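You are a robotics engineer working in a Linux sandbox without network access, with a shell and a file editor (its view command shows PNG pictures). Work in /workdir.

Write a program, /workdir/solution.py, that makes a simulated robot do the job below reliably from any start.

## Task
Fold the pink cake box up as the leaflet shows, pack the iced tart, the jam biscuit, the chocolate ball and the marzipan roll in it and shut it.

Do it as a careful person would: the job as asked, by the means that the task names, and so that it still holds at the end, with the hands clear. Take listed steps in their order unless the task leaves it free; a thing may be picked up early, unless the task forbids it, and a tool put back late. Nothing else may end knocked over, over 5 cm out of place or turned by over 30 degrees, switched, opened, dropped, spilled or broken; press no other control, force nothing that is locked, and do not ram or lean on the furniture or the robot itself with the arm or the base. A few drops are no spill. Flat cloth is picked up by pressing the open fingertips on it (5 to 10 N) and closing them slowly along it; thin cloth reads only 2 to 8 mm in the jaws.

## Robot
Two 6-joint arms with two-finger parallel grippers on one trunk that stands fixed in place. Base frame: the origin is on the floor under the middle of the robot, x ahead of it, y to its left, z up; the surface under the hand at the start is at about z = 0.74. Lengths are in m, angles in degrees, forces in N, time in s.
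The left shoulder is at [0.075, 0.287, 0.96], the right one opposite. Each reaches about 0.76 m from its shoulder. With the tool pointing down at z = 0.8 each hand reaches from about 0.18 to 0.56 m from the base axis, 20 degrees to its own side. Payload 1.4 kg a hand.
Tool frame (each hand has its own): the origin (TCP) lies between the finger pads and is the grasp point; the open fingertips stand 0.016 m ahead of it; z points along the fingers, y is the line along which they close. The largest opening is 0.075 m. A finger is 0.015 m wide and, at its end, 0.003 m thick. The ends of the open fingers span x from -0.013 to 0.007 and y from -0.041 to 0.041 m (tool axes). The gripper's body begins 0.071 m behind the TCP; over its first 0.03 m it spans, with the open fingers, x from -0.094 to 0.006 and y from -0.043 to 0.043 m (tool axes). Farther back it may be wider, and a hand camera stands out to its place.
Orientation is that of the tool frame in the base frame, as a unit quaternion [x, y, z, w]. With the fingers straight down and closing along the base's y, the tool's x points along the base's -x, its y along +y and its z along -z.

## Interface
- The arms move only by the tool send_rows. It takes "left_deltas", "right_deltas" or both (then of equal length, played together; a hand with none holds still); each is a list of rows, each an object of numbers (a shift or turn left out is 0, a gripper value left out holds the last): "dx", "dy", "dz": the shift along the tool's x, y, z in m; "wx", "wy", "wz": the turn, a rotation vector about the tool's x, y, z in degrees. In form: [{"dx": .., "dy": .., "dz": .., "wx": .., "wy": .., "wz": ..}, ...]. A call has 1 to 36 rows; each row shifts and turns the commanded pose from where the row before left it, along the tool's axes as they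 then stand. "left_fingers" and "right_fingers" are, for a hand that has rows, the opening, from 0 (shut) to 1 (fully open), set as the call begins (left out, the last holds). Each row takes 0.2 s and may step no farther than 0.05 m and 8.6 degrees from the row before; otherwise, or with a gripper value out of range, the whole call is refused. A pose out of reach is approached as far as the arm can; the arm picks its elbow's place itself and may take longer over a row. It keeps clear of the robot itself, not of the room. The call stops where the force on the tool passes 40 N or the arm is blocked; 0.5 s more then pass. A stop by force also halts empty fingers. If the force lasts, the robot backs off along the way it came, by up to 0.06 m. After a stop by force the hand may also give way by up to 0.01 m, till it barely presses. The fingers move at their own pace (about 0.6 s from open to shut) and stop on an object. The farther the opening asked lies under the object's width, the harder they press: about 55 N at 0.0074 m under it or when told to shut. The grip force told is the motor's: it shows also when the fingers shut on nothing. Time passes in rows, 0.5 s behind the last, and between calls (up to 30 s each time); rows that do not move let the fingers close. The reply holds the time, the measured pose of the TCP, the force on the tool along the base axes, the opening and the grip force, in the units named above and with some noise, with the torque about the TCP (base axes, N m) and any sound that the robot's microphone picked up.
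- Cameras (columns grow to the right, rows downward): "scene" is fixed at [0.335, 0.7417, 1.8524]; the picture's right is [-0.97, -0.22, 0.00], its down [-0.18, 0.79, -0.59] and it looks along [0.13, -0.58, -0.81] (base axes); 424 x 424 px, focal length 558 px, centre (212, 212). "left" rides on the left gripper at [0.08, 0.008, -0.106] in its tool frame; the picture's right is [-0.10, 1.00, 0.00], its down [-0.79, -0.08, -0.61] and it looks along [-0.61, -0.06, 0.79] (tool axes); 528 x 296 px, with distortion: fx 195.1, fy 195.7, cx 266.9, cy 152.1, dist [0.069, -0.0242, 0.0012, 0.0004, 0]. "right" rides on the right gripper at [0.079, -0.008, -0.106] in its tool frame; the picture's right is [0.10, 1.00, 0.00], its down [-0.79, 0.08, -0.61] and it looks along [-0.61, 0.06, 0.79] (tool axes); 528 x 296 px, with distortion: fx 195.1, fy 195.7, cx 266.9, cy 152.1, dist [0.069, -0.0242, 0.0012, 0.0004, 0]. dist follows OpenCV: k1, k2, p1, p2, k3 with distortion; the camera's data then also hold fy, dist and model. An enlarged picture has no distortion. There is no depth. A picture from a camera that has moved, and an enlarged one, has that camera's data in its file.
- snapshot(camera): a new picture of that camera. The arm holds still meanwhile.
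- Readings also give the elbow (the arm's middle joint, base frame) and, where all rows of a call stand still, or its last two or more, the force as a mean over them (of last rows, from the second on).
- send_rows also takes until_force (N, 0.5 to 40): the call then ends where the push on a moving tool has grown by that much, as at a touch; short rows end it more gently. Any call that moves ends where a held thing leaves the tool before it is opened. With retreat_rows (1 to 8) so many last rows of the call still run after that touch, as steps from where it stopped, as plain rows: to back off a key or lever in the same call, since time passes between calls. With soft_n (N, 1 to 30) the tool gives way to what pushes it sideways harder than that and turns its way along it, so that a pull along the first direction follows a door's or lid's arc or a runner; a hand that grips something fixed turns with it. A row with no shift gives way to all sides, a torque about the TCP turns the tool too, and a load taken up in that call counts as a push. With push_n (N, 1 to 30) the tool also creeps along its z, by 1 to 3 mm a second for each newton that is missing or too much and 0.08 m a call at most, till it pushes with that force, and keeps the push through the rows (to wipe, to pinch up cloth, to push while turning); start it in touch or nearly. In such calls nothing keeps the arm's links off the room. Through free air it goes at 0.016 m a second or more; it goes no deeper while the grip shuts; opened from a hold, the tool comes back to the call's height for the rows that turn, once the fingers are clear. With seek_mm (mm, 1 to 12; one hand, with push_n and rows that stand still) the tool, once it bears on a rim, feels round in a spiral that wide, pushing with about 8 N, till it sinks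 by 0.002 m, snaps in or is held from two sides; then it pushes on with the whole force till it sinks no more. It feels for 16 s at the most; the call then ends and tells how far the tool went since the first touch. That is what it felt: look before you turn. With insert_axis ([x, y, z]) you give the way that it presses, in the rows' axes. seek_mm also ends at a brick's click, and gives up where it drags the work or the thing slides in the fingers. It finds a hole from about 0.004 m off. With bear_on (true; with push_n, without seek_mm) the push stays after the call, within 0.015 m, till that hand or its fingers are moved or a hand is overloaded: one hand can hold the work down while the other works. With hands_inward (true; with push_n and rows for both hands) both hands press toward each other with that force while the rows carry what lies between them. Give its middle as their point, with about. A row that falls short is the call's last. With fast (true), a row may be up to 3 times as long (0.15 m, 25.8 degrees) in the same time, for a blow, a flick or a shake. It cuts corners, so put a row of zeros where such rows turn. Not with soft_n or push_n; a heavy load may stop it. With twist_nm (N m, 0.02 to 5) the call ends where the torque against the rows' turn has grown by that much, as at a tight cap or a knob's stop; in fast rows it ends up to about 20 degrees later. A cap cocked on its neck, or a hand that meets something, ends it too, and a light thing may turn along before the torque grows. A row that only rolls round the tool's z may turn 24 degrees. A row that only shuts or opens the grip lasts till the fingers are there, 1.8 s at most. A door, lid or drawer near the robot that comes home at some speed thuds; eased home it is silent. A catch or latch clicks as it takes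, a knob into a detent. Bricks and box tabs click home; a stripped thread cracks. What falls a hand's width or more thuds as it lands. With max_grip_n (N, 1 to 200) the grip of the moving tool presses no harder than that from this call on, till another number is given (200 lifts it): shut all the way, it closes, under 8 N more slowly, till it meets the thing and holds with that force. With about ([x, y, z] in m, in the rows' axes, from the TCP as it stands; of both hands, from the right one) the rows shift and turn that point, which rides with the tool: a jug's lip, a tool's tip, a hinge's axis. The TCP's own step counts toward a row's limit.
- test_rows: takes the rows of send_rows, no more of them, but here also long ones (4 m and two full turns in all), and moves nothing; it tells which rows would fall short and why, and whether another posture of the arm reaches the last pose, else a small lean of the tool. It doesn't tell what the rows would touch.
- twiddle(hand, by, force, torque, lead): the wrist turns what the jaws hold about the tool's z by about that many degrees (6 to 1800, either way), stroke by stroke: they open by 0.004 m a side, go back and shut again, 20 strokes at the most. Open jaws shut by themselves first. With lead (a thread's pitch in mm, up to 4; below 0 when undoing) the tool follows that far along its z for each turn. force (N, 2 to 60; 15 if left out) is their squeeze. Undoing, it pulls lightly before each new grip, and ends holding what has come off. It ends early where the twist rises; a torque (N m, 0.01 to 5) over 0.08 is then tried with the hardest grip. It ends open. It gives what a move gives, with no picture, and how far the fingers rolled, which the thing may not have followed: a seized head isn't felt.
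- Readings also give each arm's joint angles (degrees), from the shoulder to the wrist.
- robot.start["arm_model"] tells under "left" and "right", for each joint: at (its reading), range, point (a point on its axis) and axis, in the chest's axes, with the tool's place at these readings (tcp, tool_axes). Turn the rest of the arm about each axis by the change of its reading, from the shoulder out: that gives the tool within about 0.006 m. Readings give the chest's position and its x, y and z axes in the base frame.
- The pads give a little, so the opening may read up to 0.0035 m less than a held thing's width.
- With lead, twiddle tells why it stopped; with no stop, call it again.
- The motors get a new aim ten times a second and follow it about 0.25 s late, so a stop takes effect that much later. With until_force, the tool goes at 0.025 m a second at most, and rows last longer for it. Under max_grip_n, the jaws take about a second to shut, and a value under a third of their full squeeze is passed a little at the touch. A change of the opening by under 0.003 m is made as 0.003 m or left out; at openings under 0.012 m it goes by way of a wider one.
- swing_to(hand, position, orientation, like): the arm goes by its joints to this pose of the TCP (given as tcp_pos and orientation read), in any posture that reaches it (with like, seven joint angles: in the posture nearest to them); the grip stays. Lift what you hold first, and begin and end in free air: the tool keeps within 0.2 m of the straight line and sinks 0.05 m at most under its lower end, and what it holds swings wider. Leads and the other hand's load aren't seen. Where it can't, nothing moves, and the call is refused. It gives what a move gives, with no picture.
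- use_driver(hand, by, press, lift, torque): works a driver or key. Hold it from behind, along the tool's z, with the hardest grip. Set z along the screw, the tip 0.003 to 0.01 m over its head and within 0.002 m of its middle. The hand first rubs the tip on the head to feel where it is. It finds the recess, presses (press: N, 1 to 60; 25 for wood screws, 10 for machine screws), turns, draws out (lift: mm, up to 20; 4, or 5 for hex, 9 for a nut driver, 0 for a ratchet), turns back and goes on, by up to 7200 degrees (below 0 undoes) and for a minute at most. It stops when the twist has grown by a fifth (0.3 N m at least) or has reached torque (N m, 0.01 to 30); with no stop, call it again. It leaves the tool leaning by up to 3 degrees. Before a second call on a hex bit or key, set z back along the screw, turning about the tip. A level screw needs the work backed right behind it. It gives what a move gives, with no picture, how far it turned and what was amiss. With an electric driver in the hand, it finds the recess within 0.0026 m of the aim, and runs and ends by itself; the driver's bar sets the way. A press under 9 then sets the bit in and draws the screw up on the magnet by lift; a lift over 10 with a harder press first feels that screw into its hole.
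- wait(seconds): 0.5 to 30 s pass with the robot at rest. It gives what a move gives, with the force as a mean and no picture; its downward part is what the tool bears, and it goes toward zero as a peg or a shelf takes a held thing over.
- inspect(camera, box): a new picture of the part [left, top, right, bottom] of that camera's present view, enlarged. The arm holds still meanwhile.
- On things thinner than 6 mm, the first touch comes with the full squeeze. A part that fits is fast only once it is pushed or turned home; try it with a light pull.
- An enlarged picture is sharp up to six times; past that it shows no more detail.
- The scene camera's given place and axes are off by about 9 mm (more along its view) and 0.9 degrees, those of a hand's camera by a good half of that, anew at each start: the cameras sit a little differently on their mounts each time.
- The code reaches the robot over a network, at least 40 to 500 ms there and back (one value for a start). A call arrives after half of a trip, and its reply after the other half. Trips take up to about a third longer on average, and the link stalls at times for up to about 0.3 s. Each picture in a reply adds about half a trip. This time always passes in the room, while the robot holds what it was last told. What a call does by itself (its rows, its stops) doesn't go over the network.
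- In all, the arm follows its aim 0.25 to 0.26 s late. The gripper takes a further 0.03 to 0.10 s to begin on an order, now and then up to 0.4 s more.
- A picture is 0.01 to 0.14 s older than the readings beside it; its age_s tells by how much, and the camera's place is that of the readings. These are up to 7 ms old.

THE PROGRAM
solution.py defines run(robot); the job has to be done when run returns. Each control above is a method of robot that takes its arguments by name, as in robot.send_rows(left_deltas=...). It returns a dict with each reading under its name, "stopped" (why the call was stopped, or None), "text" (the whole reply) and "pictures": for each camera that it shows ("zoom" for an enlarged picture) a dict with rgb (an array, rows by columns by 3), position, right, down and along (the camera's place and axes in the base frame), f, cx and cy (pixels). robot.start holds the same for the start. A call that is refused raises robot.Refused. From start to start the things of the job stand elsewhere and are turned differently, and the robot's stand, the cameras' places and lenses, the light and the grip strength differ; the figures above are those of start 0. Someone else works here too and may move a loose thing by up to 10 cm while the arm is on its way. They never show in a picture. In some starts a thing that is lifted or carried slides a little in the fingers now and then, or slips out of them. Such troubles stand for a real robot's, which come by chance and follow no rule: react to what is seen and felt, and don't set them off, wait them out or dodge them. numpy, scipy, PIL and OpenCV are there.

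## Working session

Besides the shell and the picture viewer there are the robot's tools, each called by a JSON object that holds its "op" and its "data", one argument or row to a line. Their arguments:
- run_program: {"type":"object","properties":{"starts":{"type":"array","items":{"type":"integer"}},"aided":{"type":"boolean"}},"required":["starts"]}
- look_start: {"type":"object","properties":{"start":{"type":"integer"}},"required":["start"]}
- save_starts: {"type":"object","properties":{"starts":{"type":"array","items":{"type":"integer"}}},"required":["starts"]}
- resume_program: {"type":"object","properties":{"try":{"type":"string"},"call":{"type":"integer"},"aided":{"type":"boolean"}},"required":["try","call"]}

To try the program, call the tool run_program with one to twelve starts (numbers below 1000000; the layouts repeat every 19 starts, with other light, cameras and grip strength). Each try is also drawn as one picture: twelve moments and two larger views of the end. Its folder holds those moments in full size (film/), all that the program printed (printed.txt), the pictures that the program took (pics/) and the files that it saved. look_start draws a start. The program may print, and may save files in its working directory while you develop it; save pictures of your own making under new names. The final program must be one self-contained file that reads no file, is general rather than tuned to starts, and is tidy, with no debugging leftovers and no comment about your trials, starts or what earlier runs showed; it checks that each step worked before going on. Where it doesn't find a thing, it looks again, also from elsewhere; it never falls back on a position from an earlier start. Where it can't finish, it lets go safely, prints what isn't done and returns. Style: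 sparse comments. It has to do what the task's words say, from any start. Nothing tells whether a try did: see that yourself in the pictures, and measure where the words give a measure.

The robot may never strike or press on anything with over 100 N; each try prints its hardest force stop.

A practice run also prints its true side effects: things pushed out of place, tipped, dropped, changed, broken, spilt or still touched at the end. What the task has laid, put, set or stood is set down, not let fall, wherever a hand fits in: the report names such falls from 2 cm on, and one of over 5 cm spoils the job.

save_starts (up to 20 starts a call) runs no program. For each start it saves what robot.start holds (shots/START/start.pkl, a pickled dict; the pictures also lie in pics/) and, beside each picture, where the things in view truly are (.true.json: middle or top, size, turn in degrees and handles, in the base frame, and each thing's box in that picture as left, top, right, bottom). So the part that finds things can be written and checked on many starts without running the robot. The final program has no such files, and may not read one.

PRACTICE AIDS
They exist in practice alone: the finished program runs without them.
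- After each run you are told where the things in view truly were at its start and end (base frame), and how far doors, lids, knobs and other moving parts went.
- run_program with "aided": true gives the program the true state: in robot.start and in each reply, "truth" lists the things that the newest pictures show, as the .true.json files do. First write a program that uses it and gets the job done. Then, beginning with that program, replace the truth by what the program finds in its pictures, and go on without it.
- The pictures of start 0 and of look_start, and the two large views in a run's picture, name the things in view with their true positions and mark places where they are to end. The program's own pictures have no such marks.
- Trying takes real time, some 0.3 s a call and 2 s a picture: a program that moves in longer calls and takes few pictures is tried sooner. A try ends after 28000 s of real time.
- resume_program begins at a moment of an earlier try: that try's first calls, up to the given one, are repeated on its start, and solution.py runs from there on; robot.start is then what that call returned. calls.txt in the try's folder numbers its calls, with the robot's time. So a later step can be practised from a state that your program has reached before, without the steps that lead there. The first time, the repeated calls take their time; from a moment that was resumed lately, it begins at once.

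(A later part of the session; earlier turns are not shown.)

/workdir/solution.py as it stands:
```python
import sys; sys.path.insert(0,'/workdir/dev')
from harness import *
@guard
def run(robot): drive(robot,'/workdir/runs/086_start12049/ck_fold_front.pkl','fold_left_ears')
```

{"op": "resume_program", "data": {
  "try": "086_start12049",
  "call": 87,
  "aided": true
}}

```text
start 12049: the program ran to its end; ended at 311 s after 98 calls; force stops 0; side effects: none; picture: runs/089_start12049/film.png
truly, at the start (base frame, m): pink cake box middle [0.323, 0.16, 0.741], turned -58.0 degrees; iced tart middle [0.476, -0.259, 0.756], turned 148.0 degrees; pink cake box inside top [0.326, 0.162, 0.742], turned -58.0 degrees; jam biscuit middle [0.394, -0.209, 0.756], turned 148.0 degrees; chocolate ball middle [0.539, -0.158, 0.759], turned 148.0 degrees; marzipan roll middle [0.458, -0.107, 0.756], turned 154.0 degrees; pink cake box front wall middle [0.251, 0.116, 0.741], turned to 0.0 degrees (shut 90.0, open 0.0); pink cake box right outer wall middle [0.384, 0.061, 0.741], turned to -0.0 degrees (shut 90.0, open 0.0); pink cake box right front ear middle [0.312, 0.02, 0.741], turned to -0.0 degrees (shut 90.0, open 0.0); pink cake box back wall middle [0.395, 0.205, 0.741], turned to -0.0 degrees (shut 90.0, open 0.0); pink cake box right wall top middle [0.399, 0.036, 0.741], turned to 0.0 degrees (shut 90.0, open 0.0); cake sheet middle [0.467, -0.183, 0.744], turned 148.0 degrees; pink cake box left outer wall middle [0.261, 0.26, 0.741], turned to -0.0 degrees (shut 90.0, open 0.0); pink cake box right back ear middle [0.453, 0.107, 0.741], turned to 0.0 degrees (shut 90.0, open 0.0); pink cake box left front ear middle [0.192, 0.214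, 0.741], turned to -0.0 degrees (shut 90.0, open 0.0); pink cake box right inner wall middle [0.414, 0.013, 0.741], turned to 0.0 degrees (shut 90.0, open 0.0)
truly, at the end (base frame, m): pink cake box middle [0.373, 0.223, 0.741], turned -88.0 degrees; iced tart middle [0.476, -0.259, 0.756], turned 148.0 degrees; pink cake box inside top [0.377, 0.223, 0.742], turned -88.0 degrees; jam biscuit middle [0.394, -0.209, 0.756], turned 148.0 degrees; chocolate ball middle [0.539, -0.158, 0.759], turned 148.0 degrees; marzipan roll middle [0.458, -0.107, 0.756], turned 154.0 degrees; pink cake box left back ear middle [0.417, 0.314, 0.774], turned to 87.0 degrees (shut 90.0, open 0.0); pink cake box left front ear middle [0.332, 0.31, 0.77], turned to 88.8 degrees (shut 90.0, open 0.0); pink cake box left lid wing middle [0.501, 0.326, 0.822], turned to 35.6 degrees (shut 90.0, open 0.0); pink cake box left outer wall middle [0.369, 0.339, 0.741], turned to 0.3 degrees (shut 90.0, open 0.0); pink cake box left wall top middle [0.368, 0.368, 0.741], turned to -0.0 degrees (shut 90.0, open 0.0); pink cake box left inner wall middle [0.366, 0.396, 0.741], turned to -0.0 degrees (shut 90.0, open 0.0); pink cake box back wall middle [0.444, 0.225, 0.764], turned to 62.8 degrees (shut 90.0, open 0.0); pink cake box front wall middle [0.31, 0.22, 0.766], turned to 78.8 degrees (shut 90.0, open 0.0); pink cake box lid middle [0.508, 0.228, 0.811], turned to -38.2 degrees (shut 90.0, open 0.0); pink cake box tuck flap middle [0.581, 0.231, 0.845], turned to 0.4 degrees (shut 90.0, open 0.0)
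truly, parts that move: pink cake box front wall turns from 90 (shut) to 0 (open) degrees: 0 at the start, 0 to 144.7 on the way, 78.8 at the end; pink cake box right outer wall turns from 90 (shut) to 0 (open) degrees: -0 at the start, -0.1 to 0.5 on the way, 0.1 at the end; pink cake box right front ear turns from 90 (shut) to 0 (open) degrees: -0 at the start, -8.2 to -0 on the way, -1 at the end; pink cake box back wall turns from 90 (shut) to 0 (open) degrees: -0 at the start, -0.2 to 141.2 on the way, 62.8 at the end; pink cake box right wall top turns from 90 (shut) to 0 (open) degrees: 0 at the start, -0.1 to 0.2 on the way, 0.1 at the end; pink cake box left outer wall turns from 90 (shut) to 0 (open) degrees: -0 at the start, -0 to 1 on the way, 0.3 at the end; pink cake box right back ear turns from 90 (shut) to 0 (open) degrees: 0 at the start, -7.4 to 0.2 on the way, -1.1 at the end; pink cake box left front ear turns from 90 (shut) to 0 (open) degrees: -0 at the start, -8.2 to 150.6 on the way, 88.8 at the end
```

```bash
cd /workdir && ls && wc -l src/*.py && cat mk.py && cat drv.py && cat sm.sh
```

```text
bak
dev
drv.py
lay.py
lay2.py
lf.sh
lg.sh
ls.sh
m.png
mk.py
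mont.py
pics
runs
shots
sm.sh
solution.py
src
start0
tmp
wl.sh
  222 src/a_geometry.py
  258 src/b_vision.py
  353 src/c_rig.py
  147 src/d_hands.py
  425 src/e_fold.py
  234 src/f_pack.py
  271 src/g_shut.py
   42 src/h_job.py
 1952 total
"""builds the self-contained program from src without the notes"""
import glob,re,sys
s=''.join(open(f).read() for f in sorted(glob.glob('/workdir/src/*.py')))
s=s.replace("    def note(self, *a):\n        pass\n\n","").replace("self.best = best =","best =")
s=''.join(l for l in s.splitlines(True) if not re.match(r'\s*self\.note\(',l))
compile(s,'solution.py','exec'); open(sys.argv[1] if len(sys.argv)>1 else '/workdir/solution.py','w').write(s)
import sys; sys.path.insert(0,'/workdir/dev')
from harness import *
@guard
def run(robot): drive(robot)
#!/bin/bash
# short summary of the runs with a number
for d in /workdir/runs/$1_*; do echo "=== $(basename $d): $(grep '== ck' $d/log.txt | tail -1) $(grep -h FAILED $d/printed.txt)"; grep -e '  #' -e 'ok=False' -e 'Failure' -e 'Error' -e 'iced  ' -e RETRY -e '  F ' $d/log.txt | grep -v -e 'click' -e 'raise ' | cut -c1-${2:-170} | head -${3:-8}; grep ' end l' $d/log.txt | cut -d'|' -f2-; done
```

```bash
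cd /workdir && cat src/h_job.py src/c_rig.py src/d_hands.py
```

```text
# ---------------------------------------------------------------- the job

# Each step, in words, and the flaps whose angles are in doubt after it has gone wrong.
STEPS = (
    (Closer.survey, 'finding the blank', ()),
    (Closer.fold_front, 'the front wall', ('front',)),
    (Closer.fold_back, 'the back wall', ('back', 'lid', 'left wing')),
    (Closer.fold_left_ears, 'the left ears', ('left front ear', 'left back ear', 'front', 'back', 'lid')),
    (Closer.fold_right_side, 'the right ears and side wall', ('right outer', 'right top', 'right inner', 'right front ear', 'right back ear')),
    (Closer.fold_left_side, 'the left side wall', ('left outer', 'left top', 'left inner', 'left front ear', 'left back ear')),
    (Closer.pack, 'packing the cakes', ('lid', 'left wing')),
    (Closer.shut, 'shutting the lid', ('lid', 'tuck', 'left wing', 'right wing')),
)


def attempt(job, step, flaps):
    """Does a step; after a failure it lets go, sees how the box stands and takes the step up from there."""
    for tries in range(1, 4):
        try:
            if tries > 1:
                job.clear_hands()
                job.survey(flaps)
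                job.park(job.left)
            return step(job)
        except (Failure, job.robot.Refused, ValueError) as failure:
            if tries == 3:
                raise Failure(failure)
            print(f'Once more, as {failure}.')


def run(robot):
    job = Closer(robot)
    job.park(job.right)
    for done, (step, _, flaps) in enumerate(STEPS):
        try:
            attempt(job, step, flaps)
        except Failure as failure:
            print(f'Giving up, as {failure}. Not done:', ', '.join(words for _, words, _ in STEPS[done:]))
            break
    job.clear_hands()
# ---------------------------------------------------------------- the robot and what it knows

BOX, ANGLES = slice(0, 3), slice(3, 3 + len(FLAPS))
Fit = namedtuple('Fit', 'score inliers spill bare surprise state covariance')
FINGER_APEXES = np.array([[3, -38.75, -2.3], [3, 38.75, -2.3]])


class Arm:
    def __init__(self, name, start):
        self.name, self.side = name, 1 if name == 'left' else -1
        first = ANGLES.stop + (12 if self.side < 0 else 0)
        self.offsets, self.mount_errors = slice(first, first + 6), slice(first + 6, first + 12)
        self.read(start)
        self.command = self.sent = self.reading
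        self.sag, self.drag, self.adrift = np.zeros(6), np.zeros(6), False
        self.looked_from = self.joints
        self.calibrations = 0
        (tip, R), picture = self.reading, Picture(start['pictures'][name])
        self.mount = R.T @ (picture.position - tip), R.T @ picture.axes

    def read(self, reply):
        R = Rotation.from_quat(reply[self.name + '_orientation']).as_matrix()
        self.reading = np.array(reply[self.name + '_tcp_pos']) * 1000 + R @ TIP, R
        self.joints = inverse(self.side, *self.reading)
        self.width = reply[self.name + '_width'] * 1000

    def lead(self, pose):
        """Takes a pose as the next command; returns what to send so that sag and friction are made up for."""
        joints = inverse(self.side, *pose, REACH)
        self.drag = np.clip(self.drag + (joints - inverse(self.side, *self.command, REACH)) / 2, -JOINT_DRAG, JOINT_DRAG)
        self.command = pose
        return forward(self.side, np.clip(joints + self.sag + self.drag, JOINT_RANGE[:, 0] + 1, JOINT_RANGE[:, 1] - 1))

    def strain(self):
        return inverse(self.side, *self.sent) - self.joints - self.sag - self.drag

    def trim(self):
        """Learns the joints' sag while the hand bears on nothing, or after a stop where the robot's own command lies."""
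        self.sag = self.sag + self.strain()
        if self.adrift or np.abs(self.sag).max() > 2.5:
            self.command, self.sent = self.reading, forward(self.side, self.joints + self.drag)
            self.sag, self.adrift = np.zeros(6), False

    def halt(self):
        self.command = self.sent = self.reading
        self.adrift = True

    def camera_mount(self, state):
        errors = state[self.mount_errors]
        return self.mount[0] + errors[:3], turn(errors[3:]) @ self.mount[1]

    def camera(self, state, joints=None):
        tip, R = forward(self.side, (self.joints if joints is None else joints) + state[self.offsets])
        position, axes = self.camera_mount(state)
        return tip + R @ position, R @ axes


def box_frame(state):
    return vec(state[0], state[1], TABLE), rot(Z, state[2])


def box_view(state, position, axes):
    o, B = box_frame(state)
    return B.T @ (position - o), B.T @ axes


def assume(state, covariance, index, value, doubt):
    state[index] = value
    covariance[index, :] = covariance[:, index] = 0
    covariance[index, index] = doubt ** 2


def linearise(function, state, indices):
    value = function(state)
    J = np.zeros((len(value), len(state)))
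    for i in indices:
        J[:, i] = (function(state + 0.01 * np.eye(len(state))[i]) - value) / 0.01
    return J


def rows_between(start, goal, step, swing):
    """Rows that take the fingertips straight to the goal, each with the pose it ends in."""
    (tip0, R0), (tip1, R1) = start, goal
    w = rotvec(R0.T @ R1)
    n = max(1, int(np.ceil(max(np.linalg.norm(tip1 - tip0) / step, np.linalg.norm(w) / swing))))
    poses = [(tip0 + (tip1 - tip0) * k / n, R0 @ turn(w * k / n)) for k in range(n + 1)]
    rows = []
    for (a, A), (b, B) in zip(poses, poses[1:]):
        shift = A.T @ (b - B @ TIP - a + A @ TIP) / 1000
        rows.append((dict(zip(('dx', 'dy', 'dz', 'wx', 'wy', 'wz'), map(float, (*shift, *w / n)))), (b, B)))
    return rows


class Rig:
    """Keeps one Kalman estimate of the box's pose, its flaps' angles and each arm's joint and camera errors."""

    def __init__(self, robot):
        self.robot = robot
        self.left, self.right = self.arms = [Arm(name, robot.start) for name in ('left', 'right')]
        self.state = np.zeros(ANGLES.stop + 24)
        arm_errors = [1.2, 1.2, 1.2, 1.8, 1.8, 1.8, 4, 4, 4, 0.35, 0.35, 0.35]
        self.covariance = np.diag(vec(100, 100, 30, *[0.05] * len(FLAPS), *arm_errors * 2) ** 2)
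        self.stopped, self.clicks, self.fixed = None, 0, set()

    def angle(self, flap):
        return self.state[ANGLES][FLAPS.index(flap)]

    def doubt(self, flap):
        return np.sqrt(np.diag(self.covariance)[ANGLES][FLAPS.index(flap)])

    def expect(self, flap, angle, doubt):
        assume(self.state, self.covariance, ANGLES.start + FLAPS.index(flap), angle, doubt)

    def loosen(self, shift, yaw):
        self.covariance[BOX, BOX] += np.diag([shift, shift, yaw]) ** 2

    def angles(self, shape):
        return [shape.get(flap, angle) for flap, angle in zip(FLAPS, self.state[ANGLES])]

    def on(self, panel, point, shape=None):
        """Where a point of the flat blank lies in the box's frame, as it's folded now or with some other angles."""
        o, R = panel_frames(self.angles(shape or {}))[panel]
        return o + R @ point

    def to_world(self, point, R):
        o, B = box_frame(self.state)
        return o + B @ point, B @ R

    def pose(self, arm):
        """Where the fingertips truly are, in the base frame."""
        return forward(arm.side, arm.joints + self.state[arm.offsets])

    def where(self, arm, at=O):
        (o, B), (tip, R) = box_frame(self.state), self.pose(arm)
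        return B.T @ (tip + R @ at - o)

    def aim_world(self, arm, point, R, force=O, at=O):
        """The command that brings the tool's point `at` there and lets it push with that force."""
        joints = inverse(arm.side, point - R @ at, R)
        torques = jacobian(arm.side, joints).T @ np.r_[force, np.cross(R @ at, force)]
        return forward(arm.side, joints - self.state[arm.offsets] + np.degrees(torques / JOINT_STIFFNESS))

    def aim(self, arm, point, R, force=O, at=O):
        return self.aim_world(arm, *self.to_world(point, R), box_frame(self.state)[1] @ force, at)

    def push(self, arm):
        """The force that the joints' deflection tells of, in the box's axes."""
        weights = 1 / vec(6, 8, 7, 0.7, 0.7, 0.7)
        torques = JOINT_STIFFNESS * np.radians(arm.strain())
        J = jacobian(arm.side, arm.joints)[:3]
        return box_frame(self.state)[1].T @ np.linalg.lstsq(J.T * weights[:, None], weights * torques, rcond=None)[0]

    def take(self, reply):
        for arm in self.arms:
            arm.read(reply)
        self.stopped = reply['stopped'] or ('out of reach' if 'out of reach' in reply['text'] else None)
        self.clicks += reply['text'].count('click')
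        return reply

    def run(self, paths, step=25, swing=7.5, openings=None, pause=0, **options):
        """Plays the arms' lists of commands together; tells whether they ran to their end."""
        plans = {}
        for arm, path in paths.items():
            plans[arm], path = [], [arm.lead(pose) for pose in path]
            for start, goal in zip([arm.sent] + path, path or [arm.sent]):
                plans[arm] += rows_between(start, goal, step, swing)
        length = max(map(len, plans.values())) + pause
        for first in range(0, length, 36):
            arguments = dict(options)
            for arm, plan in plans.items():
                plan += [({'dx': 0.0}, plan[-1][1])] * (length - len(plan))
                arguments[arm.name + '_deltas'] = [row for row, _ in plan[first:first + 36]]
                arm.sent = plan[first:first + 36][-1][1]
            for arm, opening in (openings or {}).items():
                arguments[arm.name + '_fingers'] = float(np.clip(opening / 75, 0, 1))
            self.take(self.robot.send_rows(**arguments))
            if self.stopped:
                self.recover(plans)
                return False
        return True

    def recover(self, movers):
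        """A stop takes the push off both hands; the one that only held something gets its push back."""
        reason = self.stopped
        holders = {arm: [arm.command] for arm in self.arms if arm not in movers and arm.name not in reason}
        for arm in movers if reason == 'out of reach' else self.arms:
            arm.halt()
        if reason != 'out of reach' and any(np.linalg.norm(path[0][0] - arm.reading[0]) > 12 for arm, path in holders.items()):
            self.run(holders, step=12)
        self.stopped = reason

    def interrupted(self):
        return self.stopped not in (None, 'out of reach')

    def move(self, arm, *path, opening=None, **options):
        return self.run({arm: list(path)}, openings=None if opening is None else {arm: opening}, **options)

    def wait(self, seconds):
        self.take(self.robot.wait(seconds=seconds))

    def transit(self, arm, goal, height):
        """Commands that rise to a height over the table, swing over by the joints and come down on the goal."""
        def raised(tip, R):
            overhang = max(0, np.max(BALL_RADII[7:] - HAND_BALLS @ R[2]))
            return within_reach(arm.side, vec(*tip[:2], max(tip[2], TABLE + height + overhang)), R)

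        ends = [raised(*arm.command), raised(*goal)]
        first, last = (inverse(arm.side, *pose) for pose in ends)
        path = [ends[0]]
        n = int(np.ceil(max(np.abs(last - first).max() / 14, np.linalg.norm(ends[1][0] - ends[0][0]) / 70, 1)))
        path += [raised(*forward(arm.side, first + (last - first) * k / n)) for k in range(1, n + 1)]
        return [pose for before, pose in zip([arm.command] + path, path + [goal])
                if np.linalg.norm(pose[0] - before[0]) + np.linalg.norm(pose[1] - before[1]) > 1e-3]

    def snapshot(self, arm):
        picture = Picture(self.robot.snapshot(camera=arm.name)['pictures'][arm.name])
        R = picture.axes @ arm.mount[1].T
        arm.joints = inverse(arm.side, picture.position - R @ arm.mount[0], R)
        moved = np.minimum(np.abs(arm.joints - arm.looked_from) / 25, 1)
        self.covariance[arm.offsets, arm.offsets] += np.diag(0.04 * moved + 0.002)
        arm.looked_from = arm.joints
        if not self.stopped:
            arm.trim()
        if arm.width > 74 and arm.calibrations < 4:
            self.calibrate(arm, picture)
        return self.mask_hands(arm, picture)

    def mask_hands(self, arm, picture):
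        position, axes = arm.camera(self.state)
        for each in self.arms:
            tip, R = self.pose(each)
            hulls = [tip + hull @ R.T for hull in hand_hulls(each.width)]
            if each is not arm:
                balls = arm_balls(each.side, each.joints + self.state[each.offsets])
                hulls += [centre + 1.3 * radius * np.r_[np.eye(3), -np.eye(3)] for centre, radius in zip(balls, BALL_RADII[:12])]
            picture.hide([(hull - position) @ axes for hull in hulls], 5 if each is arm else 12)
        return picture

    def update(self, function, indices, value, doubt, gate):
        """Corrects the estimate by a measured value of a function of it, unless that is too far off."""
        J = linearise(function, self.state, indices)
        spread, surprise = J @ self.covariance @ J.T + doubt ** 2 * np.eye(len(J)), value - function(self.state)
        if surprise @ np.linalg.solve(spread, surprise) > gate:
            return False
        gain = self.covariance @ J.T @ np.linalg.inv(spread)
        self.state = self.state + gain @ surprise
        self.covariance = self.covariance - gain @ J @ self.covariance
        return True

    def feel_table(self, arm, at, height):
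        """Learns from a light touch at a known height."""
        def level(state):
            tip, R = forward(arm.side, arm.joints + state[arm.offsets])
            return (tip + R @ at)[2:] - TABLE

        self.note(f'touch {level(self.state)[0] - height:.1f}')
        self.update(level, np.r_[arm.offsets], height, 1, 30)

    def calibrate(self, arm, picture):
        """Learns how the camera sits from where it sees the open fingertips."""
        def apexes(state):
            position, axes = arm.camera_mount(state)
            return picture.project((FINGER_APEXES - position) @ axes).ravel()

        seen = picture.fingertips(picture.project((FINGER_APEXES - arm.mount[0]) @ arm.mount[1]))
        if seen is not None:
            arm.calibrations += self.update(apexes, np.r_[arm.mount_errors], seen.ravel(), 0.8, 20)

    def view(self, arm, state=None):
        """The camera's pose in the box's frame."""
        state = self.state if state is None else state
        return box_view(state, *arm.camera(state))

    def fit(self, arm, picture, state, covariance, spans=(20, 12, 6, 4, 3, 3)):
        """Corrects an estimate by a picture and rates the result."""
        position, axes = self.view(arm, state)

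        def seen(other):
            p, R = self.view(arm, other)
            return np.r_[p - position, rotvec(R @ axes.T), other[ANGLES] - state[ANGLES]]

        J = linearise(seen, state, np.r_[BOX, ANGLES, arm.offsets, arm.mount_errors])
        spread = J @ covariance @ J.T + np.diag(np.r_[[0.3] * 3, [0.1] * 3, [0.01] * len(FLAPS)]) ** 2
        change, left, inliers = fit_box(picture, position, axes, state[ANGLES], spread, spans)
        mask = picture.silhouette(position + change[:3], turn(change[3:6]) @ axes, state[ANGLES] + change[6:])
        core = cv2.erode(mask, np.ones((5, 5), np.uint8)) > 0
        around = cv2.dilate(mask, np.ones((41, 41), np.uint8)) > cv2.dilate(mask, np.ones((7, 7), np.uint8))
        patches = cv2.connectedComponents(np.uint8(picture.pink))[1]
        joined = np.isin(patches, np.unique(patches[picture.pink & core]))
        pink = max(np.sum(picture.pink & core), 1)
        spill, bare = np.sum(joined & around) / pink, np.sum((picture.evidence < 0) & core) / pink
        surprise = change @ np.linalg.solve(spread, change)
        gain, shift = covariance @ J.T @ np.linalg.inv(spread), 0 * state
        for _ in range(5):
            shift = gain @ (change - seen(state + shift) + J @ shift)
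        return Fit(inliers + np.sum(picture.evidence * mask, dtype=int) / 25 - surprise / 2, inliers, spill, bare, surprise,
                   state + shift, covariance - gain @ (spread - left) @ gain.T)

    def refit(self, arm, picture, guess, shift, yaw, flaps=()):
        """Fits from a rough guess of the box's pose and of some flaps' angles."""
        state, covariance = self.state.copy(), self.covariance + np.diag(self.play(2.5)) ** 2
        for i, doubt in zip([0, 1, 2] + [ANGLES.start + FLAPS.index(flap) for flap in flaps], [shift, shift, yaw] + [10] * len(flaps)):
            assume(state, covariance, i, guess[i], doubt)
        fit = self.fit(arm, picture, state, covariance, (30, 20, 12, 6, 4, 3, 3))
        return fit._replace(score=fit.score - 15)

    def search(self, arm, picture, reach, yaws, *more):
        """Fits for a box that may lie anywhere around."""
        views = [(picture, *arm.camera(self.state))] + [(each, each.position, each.axes) for each in more]
        return [self.refit(arm, picture, pose, 20, 8) for pose in search_box(views, self.state[ANGLES], self.state[BOX], reach, yaws)]

    def reshape(self, arm, picture, best, flaps):
        """Betters a poor fit by trying flaps at all sorts of angles, one after the other."""
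        changed = set()
        for flap, angle in product(flaps * 2, range(-46, 93, 23)):
            if flap not in self.fixed and (angle >= 0 or flap == 'lid') and (best.spill > 0.004 or best.bare > 0.02):
                guess = best.state.copy()
                guess[ANGLES.start + FLAPS.index(flap)] = angle
                fit = self.refit(arm, picture, guess, 12, 4, changed | {flap})
                if fit.score > best.score + 15:
                    best, changed = fit, changed | {flap}
        return best

    def play(self, degrees):
        """A doubt for each entry of the state that is the angle of a bent flap which nothing holds."""
        doubts = np.zeros(len(self.state))
        doubts[ANGLES] = [degrees * (abs(self.angle(flap)) > 4 and flap not in self.fixed) for flap in FLAPS]
        return doubts

    def adopt(self, fits):
        self.best = best = max(fits, key=lambda fit: fit.score)
        if best.inliers < 25 or best.spill > 0.06 or best.bare > 0.45:
            return False
        self.state, self.covariance = best.state, best.covariance
        return True

    def look(self, arm, flap=None, angles=(None,), doubt=5):
        """Updates the estimate from a new picture, trying each of several angles for a flap."""
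        return self.judge(arm, self.snapshot(arm), flap, angles, doubt)

    def judge(self, arm, picture, flap, angles, doubt):
        self.covariance += np.diag(self.play(1)) ** 2
        fits = []
        for angle in angles:
            state, covariance = self.state.copy(), self.covariance.copy()
            if flap:
                assume(state, covariance, ANGLES.start + FLAPS.index(flap), angle, doubt)
            fits.append(self.fit(arm, picture, state, covariance))
        best = max(fits, key=lambda fit: fit.score)
        if best.inliers < 45 or best.spill > 0.015 or best.bare > 0.2 or best.surprise > 30:
            fits += self.search(arm, picture, 132, self.state[2] + np.arange(-48, 49, 6))
            fits += [self.refit(arm, picture, fit.state, 15, 8) for fit in (best, max(fits, key=attrgetter('score')))]
        return self.adopt(fits)
# ---------------------------------------------------------------- moves; poses are in the box's frame unless named otherwise

FREE_NEAR, FREE_FAR, FREE_RIGHT = 180, 628, 32
SURVEY_PLACES = (330, 190), (330, 330), (400, 60), (430, 220)


def hand(yaw, toward=X, lean=0):
    """Tool axes, fingers down: the camera behind the heading yaw, the tips swung by lean toward a direction."""
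    return rot(np.cross(toward, Z), lean) @ rot(Z, yaw) @ DOWN


def pad(R, direction, opening=75):
    """The tool's point at the end of the finger pad that lies toward a direction."""
    return np.sign(R[:, 1] @ direction) * opening / 2 * Y


def lower_corner(R):
    return np.clip(-60 * R[2, 0], -5, 5) * X


def astride(inward, camera_side, skew=0):
    """Tool axes, on the flat blank, with a pad on each face of the card and the fingers pointing inward."""
    return rot(Z, skew) @ np.c_[camera_side, np.cross(inward, camera_side), inward]


def family(flap):
    return [flap] + [name for child, panel in PANELS.items() if panel[0] == flap for name in family(child)]


class Hands(Rig):
    def note(self, *a):
        pass

    def rim(self):
        return place(self.state[ANGLES], RIM, RIM_OWNER)[0]

    def held(self, panel, point, R, shape=None):
        """The pose of a hand that holds a panel at a point of the flat blank."""
        o, F = panel_frames(self.angles(shape or {}))[panel]
        return o + F @ point, F @ R

    def go(self, arm, *poses, force=O, at=O, **options):
        return self.move(arm, *[self.aim(arm, *pose, force, at) for pose in poses], **options)

    def travel(self, arm, goal, opening):
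        height = max(self.rim()[:, 2].max(), 40) + 30
        return self.move(arm, *self.transit(arm, goal, height), opening=opening, step=40, swing=8.2)

    def park(self, arm):
        self.travel(arm, (vec(300, 460 if arm is self.left else -300, 950), DOWN), None)

    def confirm(self, arm, *guesses):
        if not self.look(arm, *guesses):
            raise Failure('the box does not look as it should')

    def peer(self, arm, point, R, *guesses, at=O):
        """Goes to a pose by the box with open fingers and looks at it from there."""
        self.travel(arm, within_reach(arm.side, *self.aim(arm, point, R, at=at)), 75)
        self.confirm(arm, *guesses)

    def hover(self, arm, point, R, *guesses, at=O):
        """Peers until the box is found where it was expected."""
        for _ in range(4):
            self.peer(arm, point, R, *guesses, at=at)
            if np.linalg.norm(self.where(arm, at) - point) < 15:
                return
        raise Failure(f'the {arm.name} hand does not get to the box')

    def survey(self, flaps=()):
        """Searches the table for the box from above, from several places if need be; the flaps named may stand anyhow."""
        arm = self.left
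        for x, y in SURVEY_PLACES:
            self.travel(arm, within_reach(1, vec(x, y, 960), hand(0, X, -15)), 75)
            scene, picture = Picture(self.robot.snapshot(camera='scene')['pictures']['scene']), self.snapshot(arm)
            self.state[:2] = 400, y
            best = max(self.search(arm, picture, 192, np.arange(-180, 180, 8), scene),
                       key=lambda fit: fit.score + scene.agreement(*box_view(fit.state, scene.position, scene.axes), fit.state[ANGLES]) / 25)
            if self.adopt([self.reshape(arm, picture, best, flaps)]):
                self.note('found', arm)
                return
        raise Failure('the box is not to be found')

    def clear_hands(self):
        for arm in self.arms:
            if self.pose(arm)[0][2] < TABLE + 195:
                self.move(arm, self.aim_world(arm, *self.pose(arm)), opening=min(75, arm.width + 22), max_grip_n=200, pause=3)
                self.withdraw(arm, 70)
            self.park(arm)

    def astray(self, pose):
        return np.linalg.norm(self.state[:2] - pose[:2]) > 30 or abs(self.state[2] - pose[2]) > 12

    def pin(self, arm, spot, R, force=12):
        """Holds the card down with the shut fingers."""
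        at = lower_corner(R)
        self.hover(arm, spot - 95 * R[:, 2], R, at=at)
        self.go(arm, (spot - 85 * R[:, 2], R), at=at, opening=0, pause=1)
        self.go(arm, (spot - 13 * R[:, 2], R), at=at, step=20)
        touch, pressed = (self.aim(arm, spot + CARD * Z, R, -f * Z, at)[0] for f in (0, force))
        force *= 132 / max(132, np.linalg.norm(pressed - touch))
        self.go(arm, (spot + CARD * Z, R), at=at, step=5)
        for push in force * vec(1, 0.8, 0.6):
            self.move(arm, *[self.aim(arm, spot + CARD * Z, R, -f * push * Z, at) for f in (0.33, 0.67, 1)], step=12)
            if not self.interrupted():
                return
        raise Failure(f'the {arm.name} hand cannot hold the box down')

    def withdraw(self, arm, distance=85, opening=None):
        """Lets off any push and draws the hand back along its fingers."""
        tip, R = self.pose(arm)
        back = within_reach(arm.side, *self.aim_world(arm, tip - distance * R[:, 2], R))
        self.move(arm, self.aim_world(arm, tip, R), back, opening=opening)

    def in_free_area(self, x, y, yaw, margin=0):
        """The nearest pose at which the box keeps off the robot, the tray and the leaflet."""
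        reach = self.rim() @ rot(Z, yaw).T
        x = max(min(x, FREE_FAR - reach[:, 0].max()), FREE_NEAR - reach[:, 0].min())
        return vec(x, max(y, FREE_RIGHT + margin - reach[:, 1].min()), yaw)

    def check_grip(self, arm, flap):
        if self.interrupted() or not 0.4 < arm.width < 9:
            raise Failure(f'the {flap} is not in the fingers')

    def carry(self, arm, pose, goal):
        """Takes the box along to a pose (x, y, yaw) with a hand that holds a wall."""
        way, path = np.linspace(self.state[BOX], goal, 2 + int(abs(goal[2] - self.state[2]) / 12)), []
        for k, stage in enumerate(way):
            self.state[BOX] = self.in_free_area(*stage, 24 * (0 < k < len(way) - 1))
            path.append(self.aim(arm, *pose))
        self.move(arm, *path, step=14, swing=5, pause=1)
        self.loosen(5, 3)
        self.check_grip(arm, 'wall')

    def drag(self, goal, force):
        """Slides the flat blank's middle to a place (x, y)."""
        arm, R = self.left, hand(-self.state[2])
        self.pin(arm, O, R, force)
        spot, pull = self.where(arm) * [1, 1, 0] + CARD * Z, O
        self.state[:2] = goal
        for _ in range(4):
            self.go(arm, (spot + pull, R), force=-force * Z, step=12, pause=1)
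            lag = (spot - self.where(arm)) * [1, 1, 0]
            if np.linalg.norm(lag) < 6:
                break
            pull = pull + lag
        self.withdraw(arm)
        self.loosen(10, 5)
```

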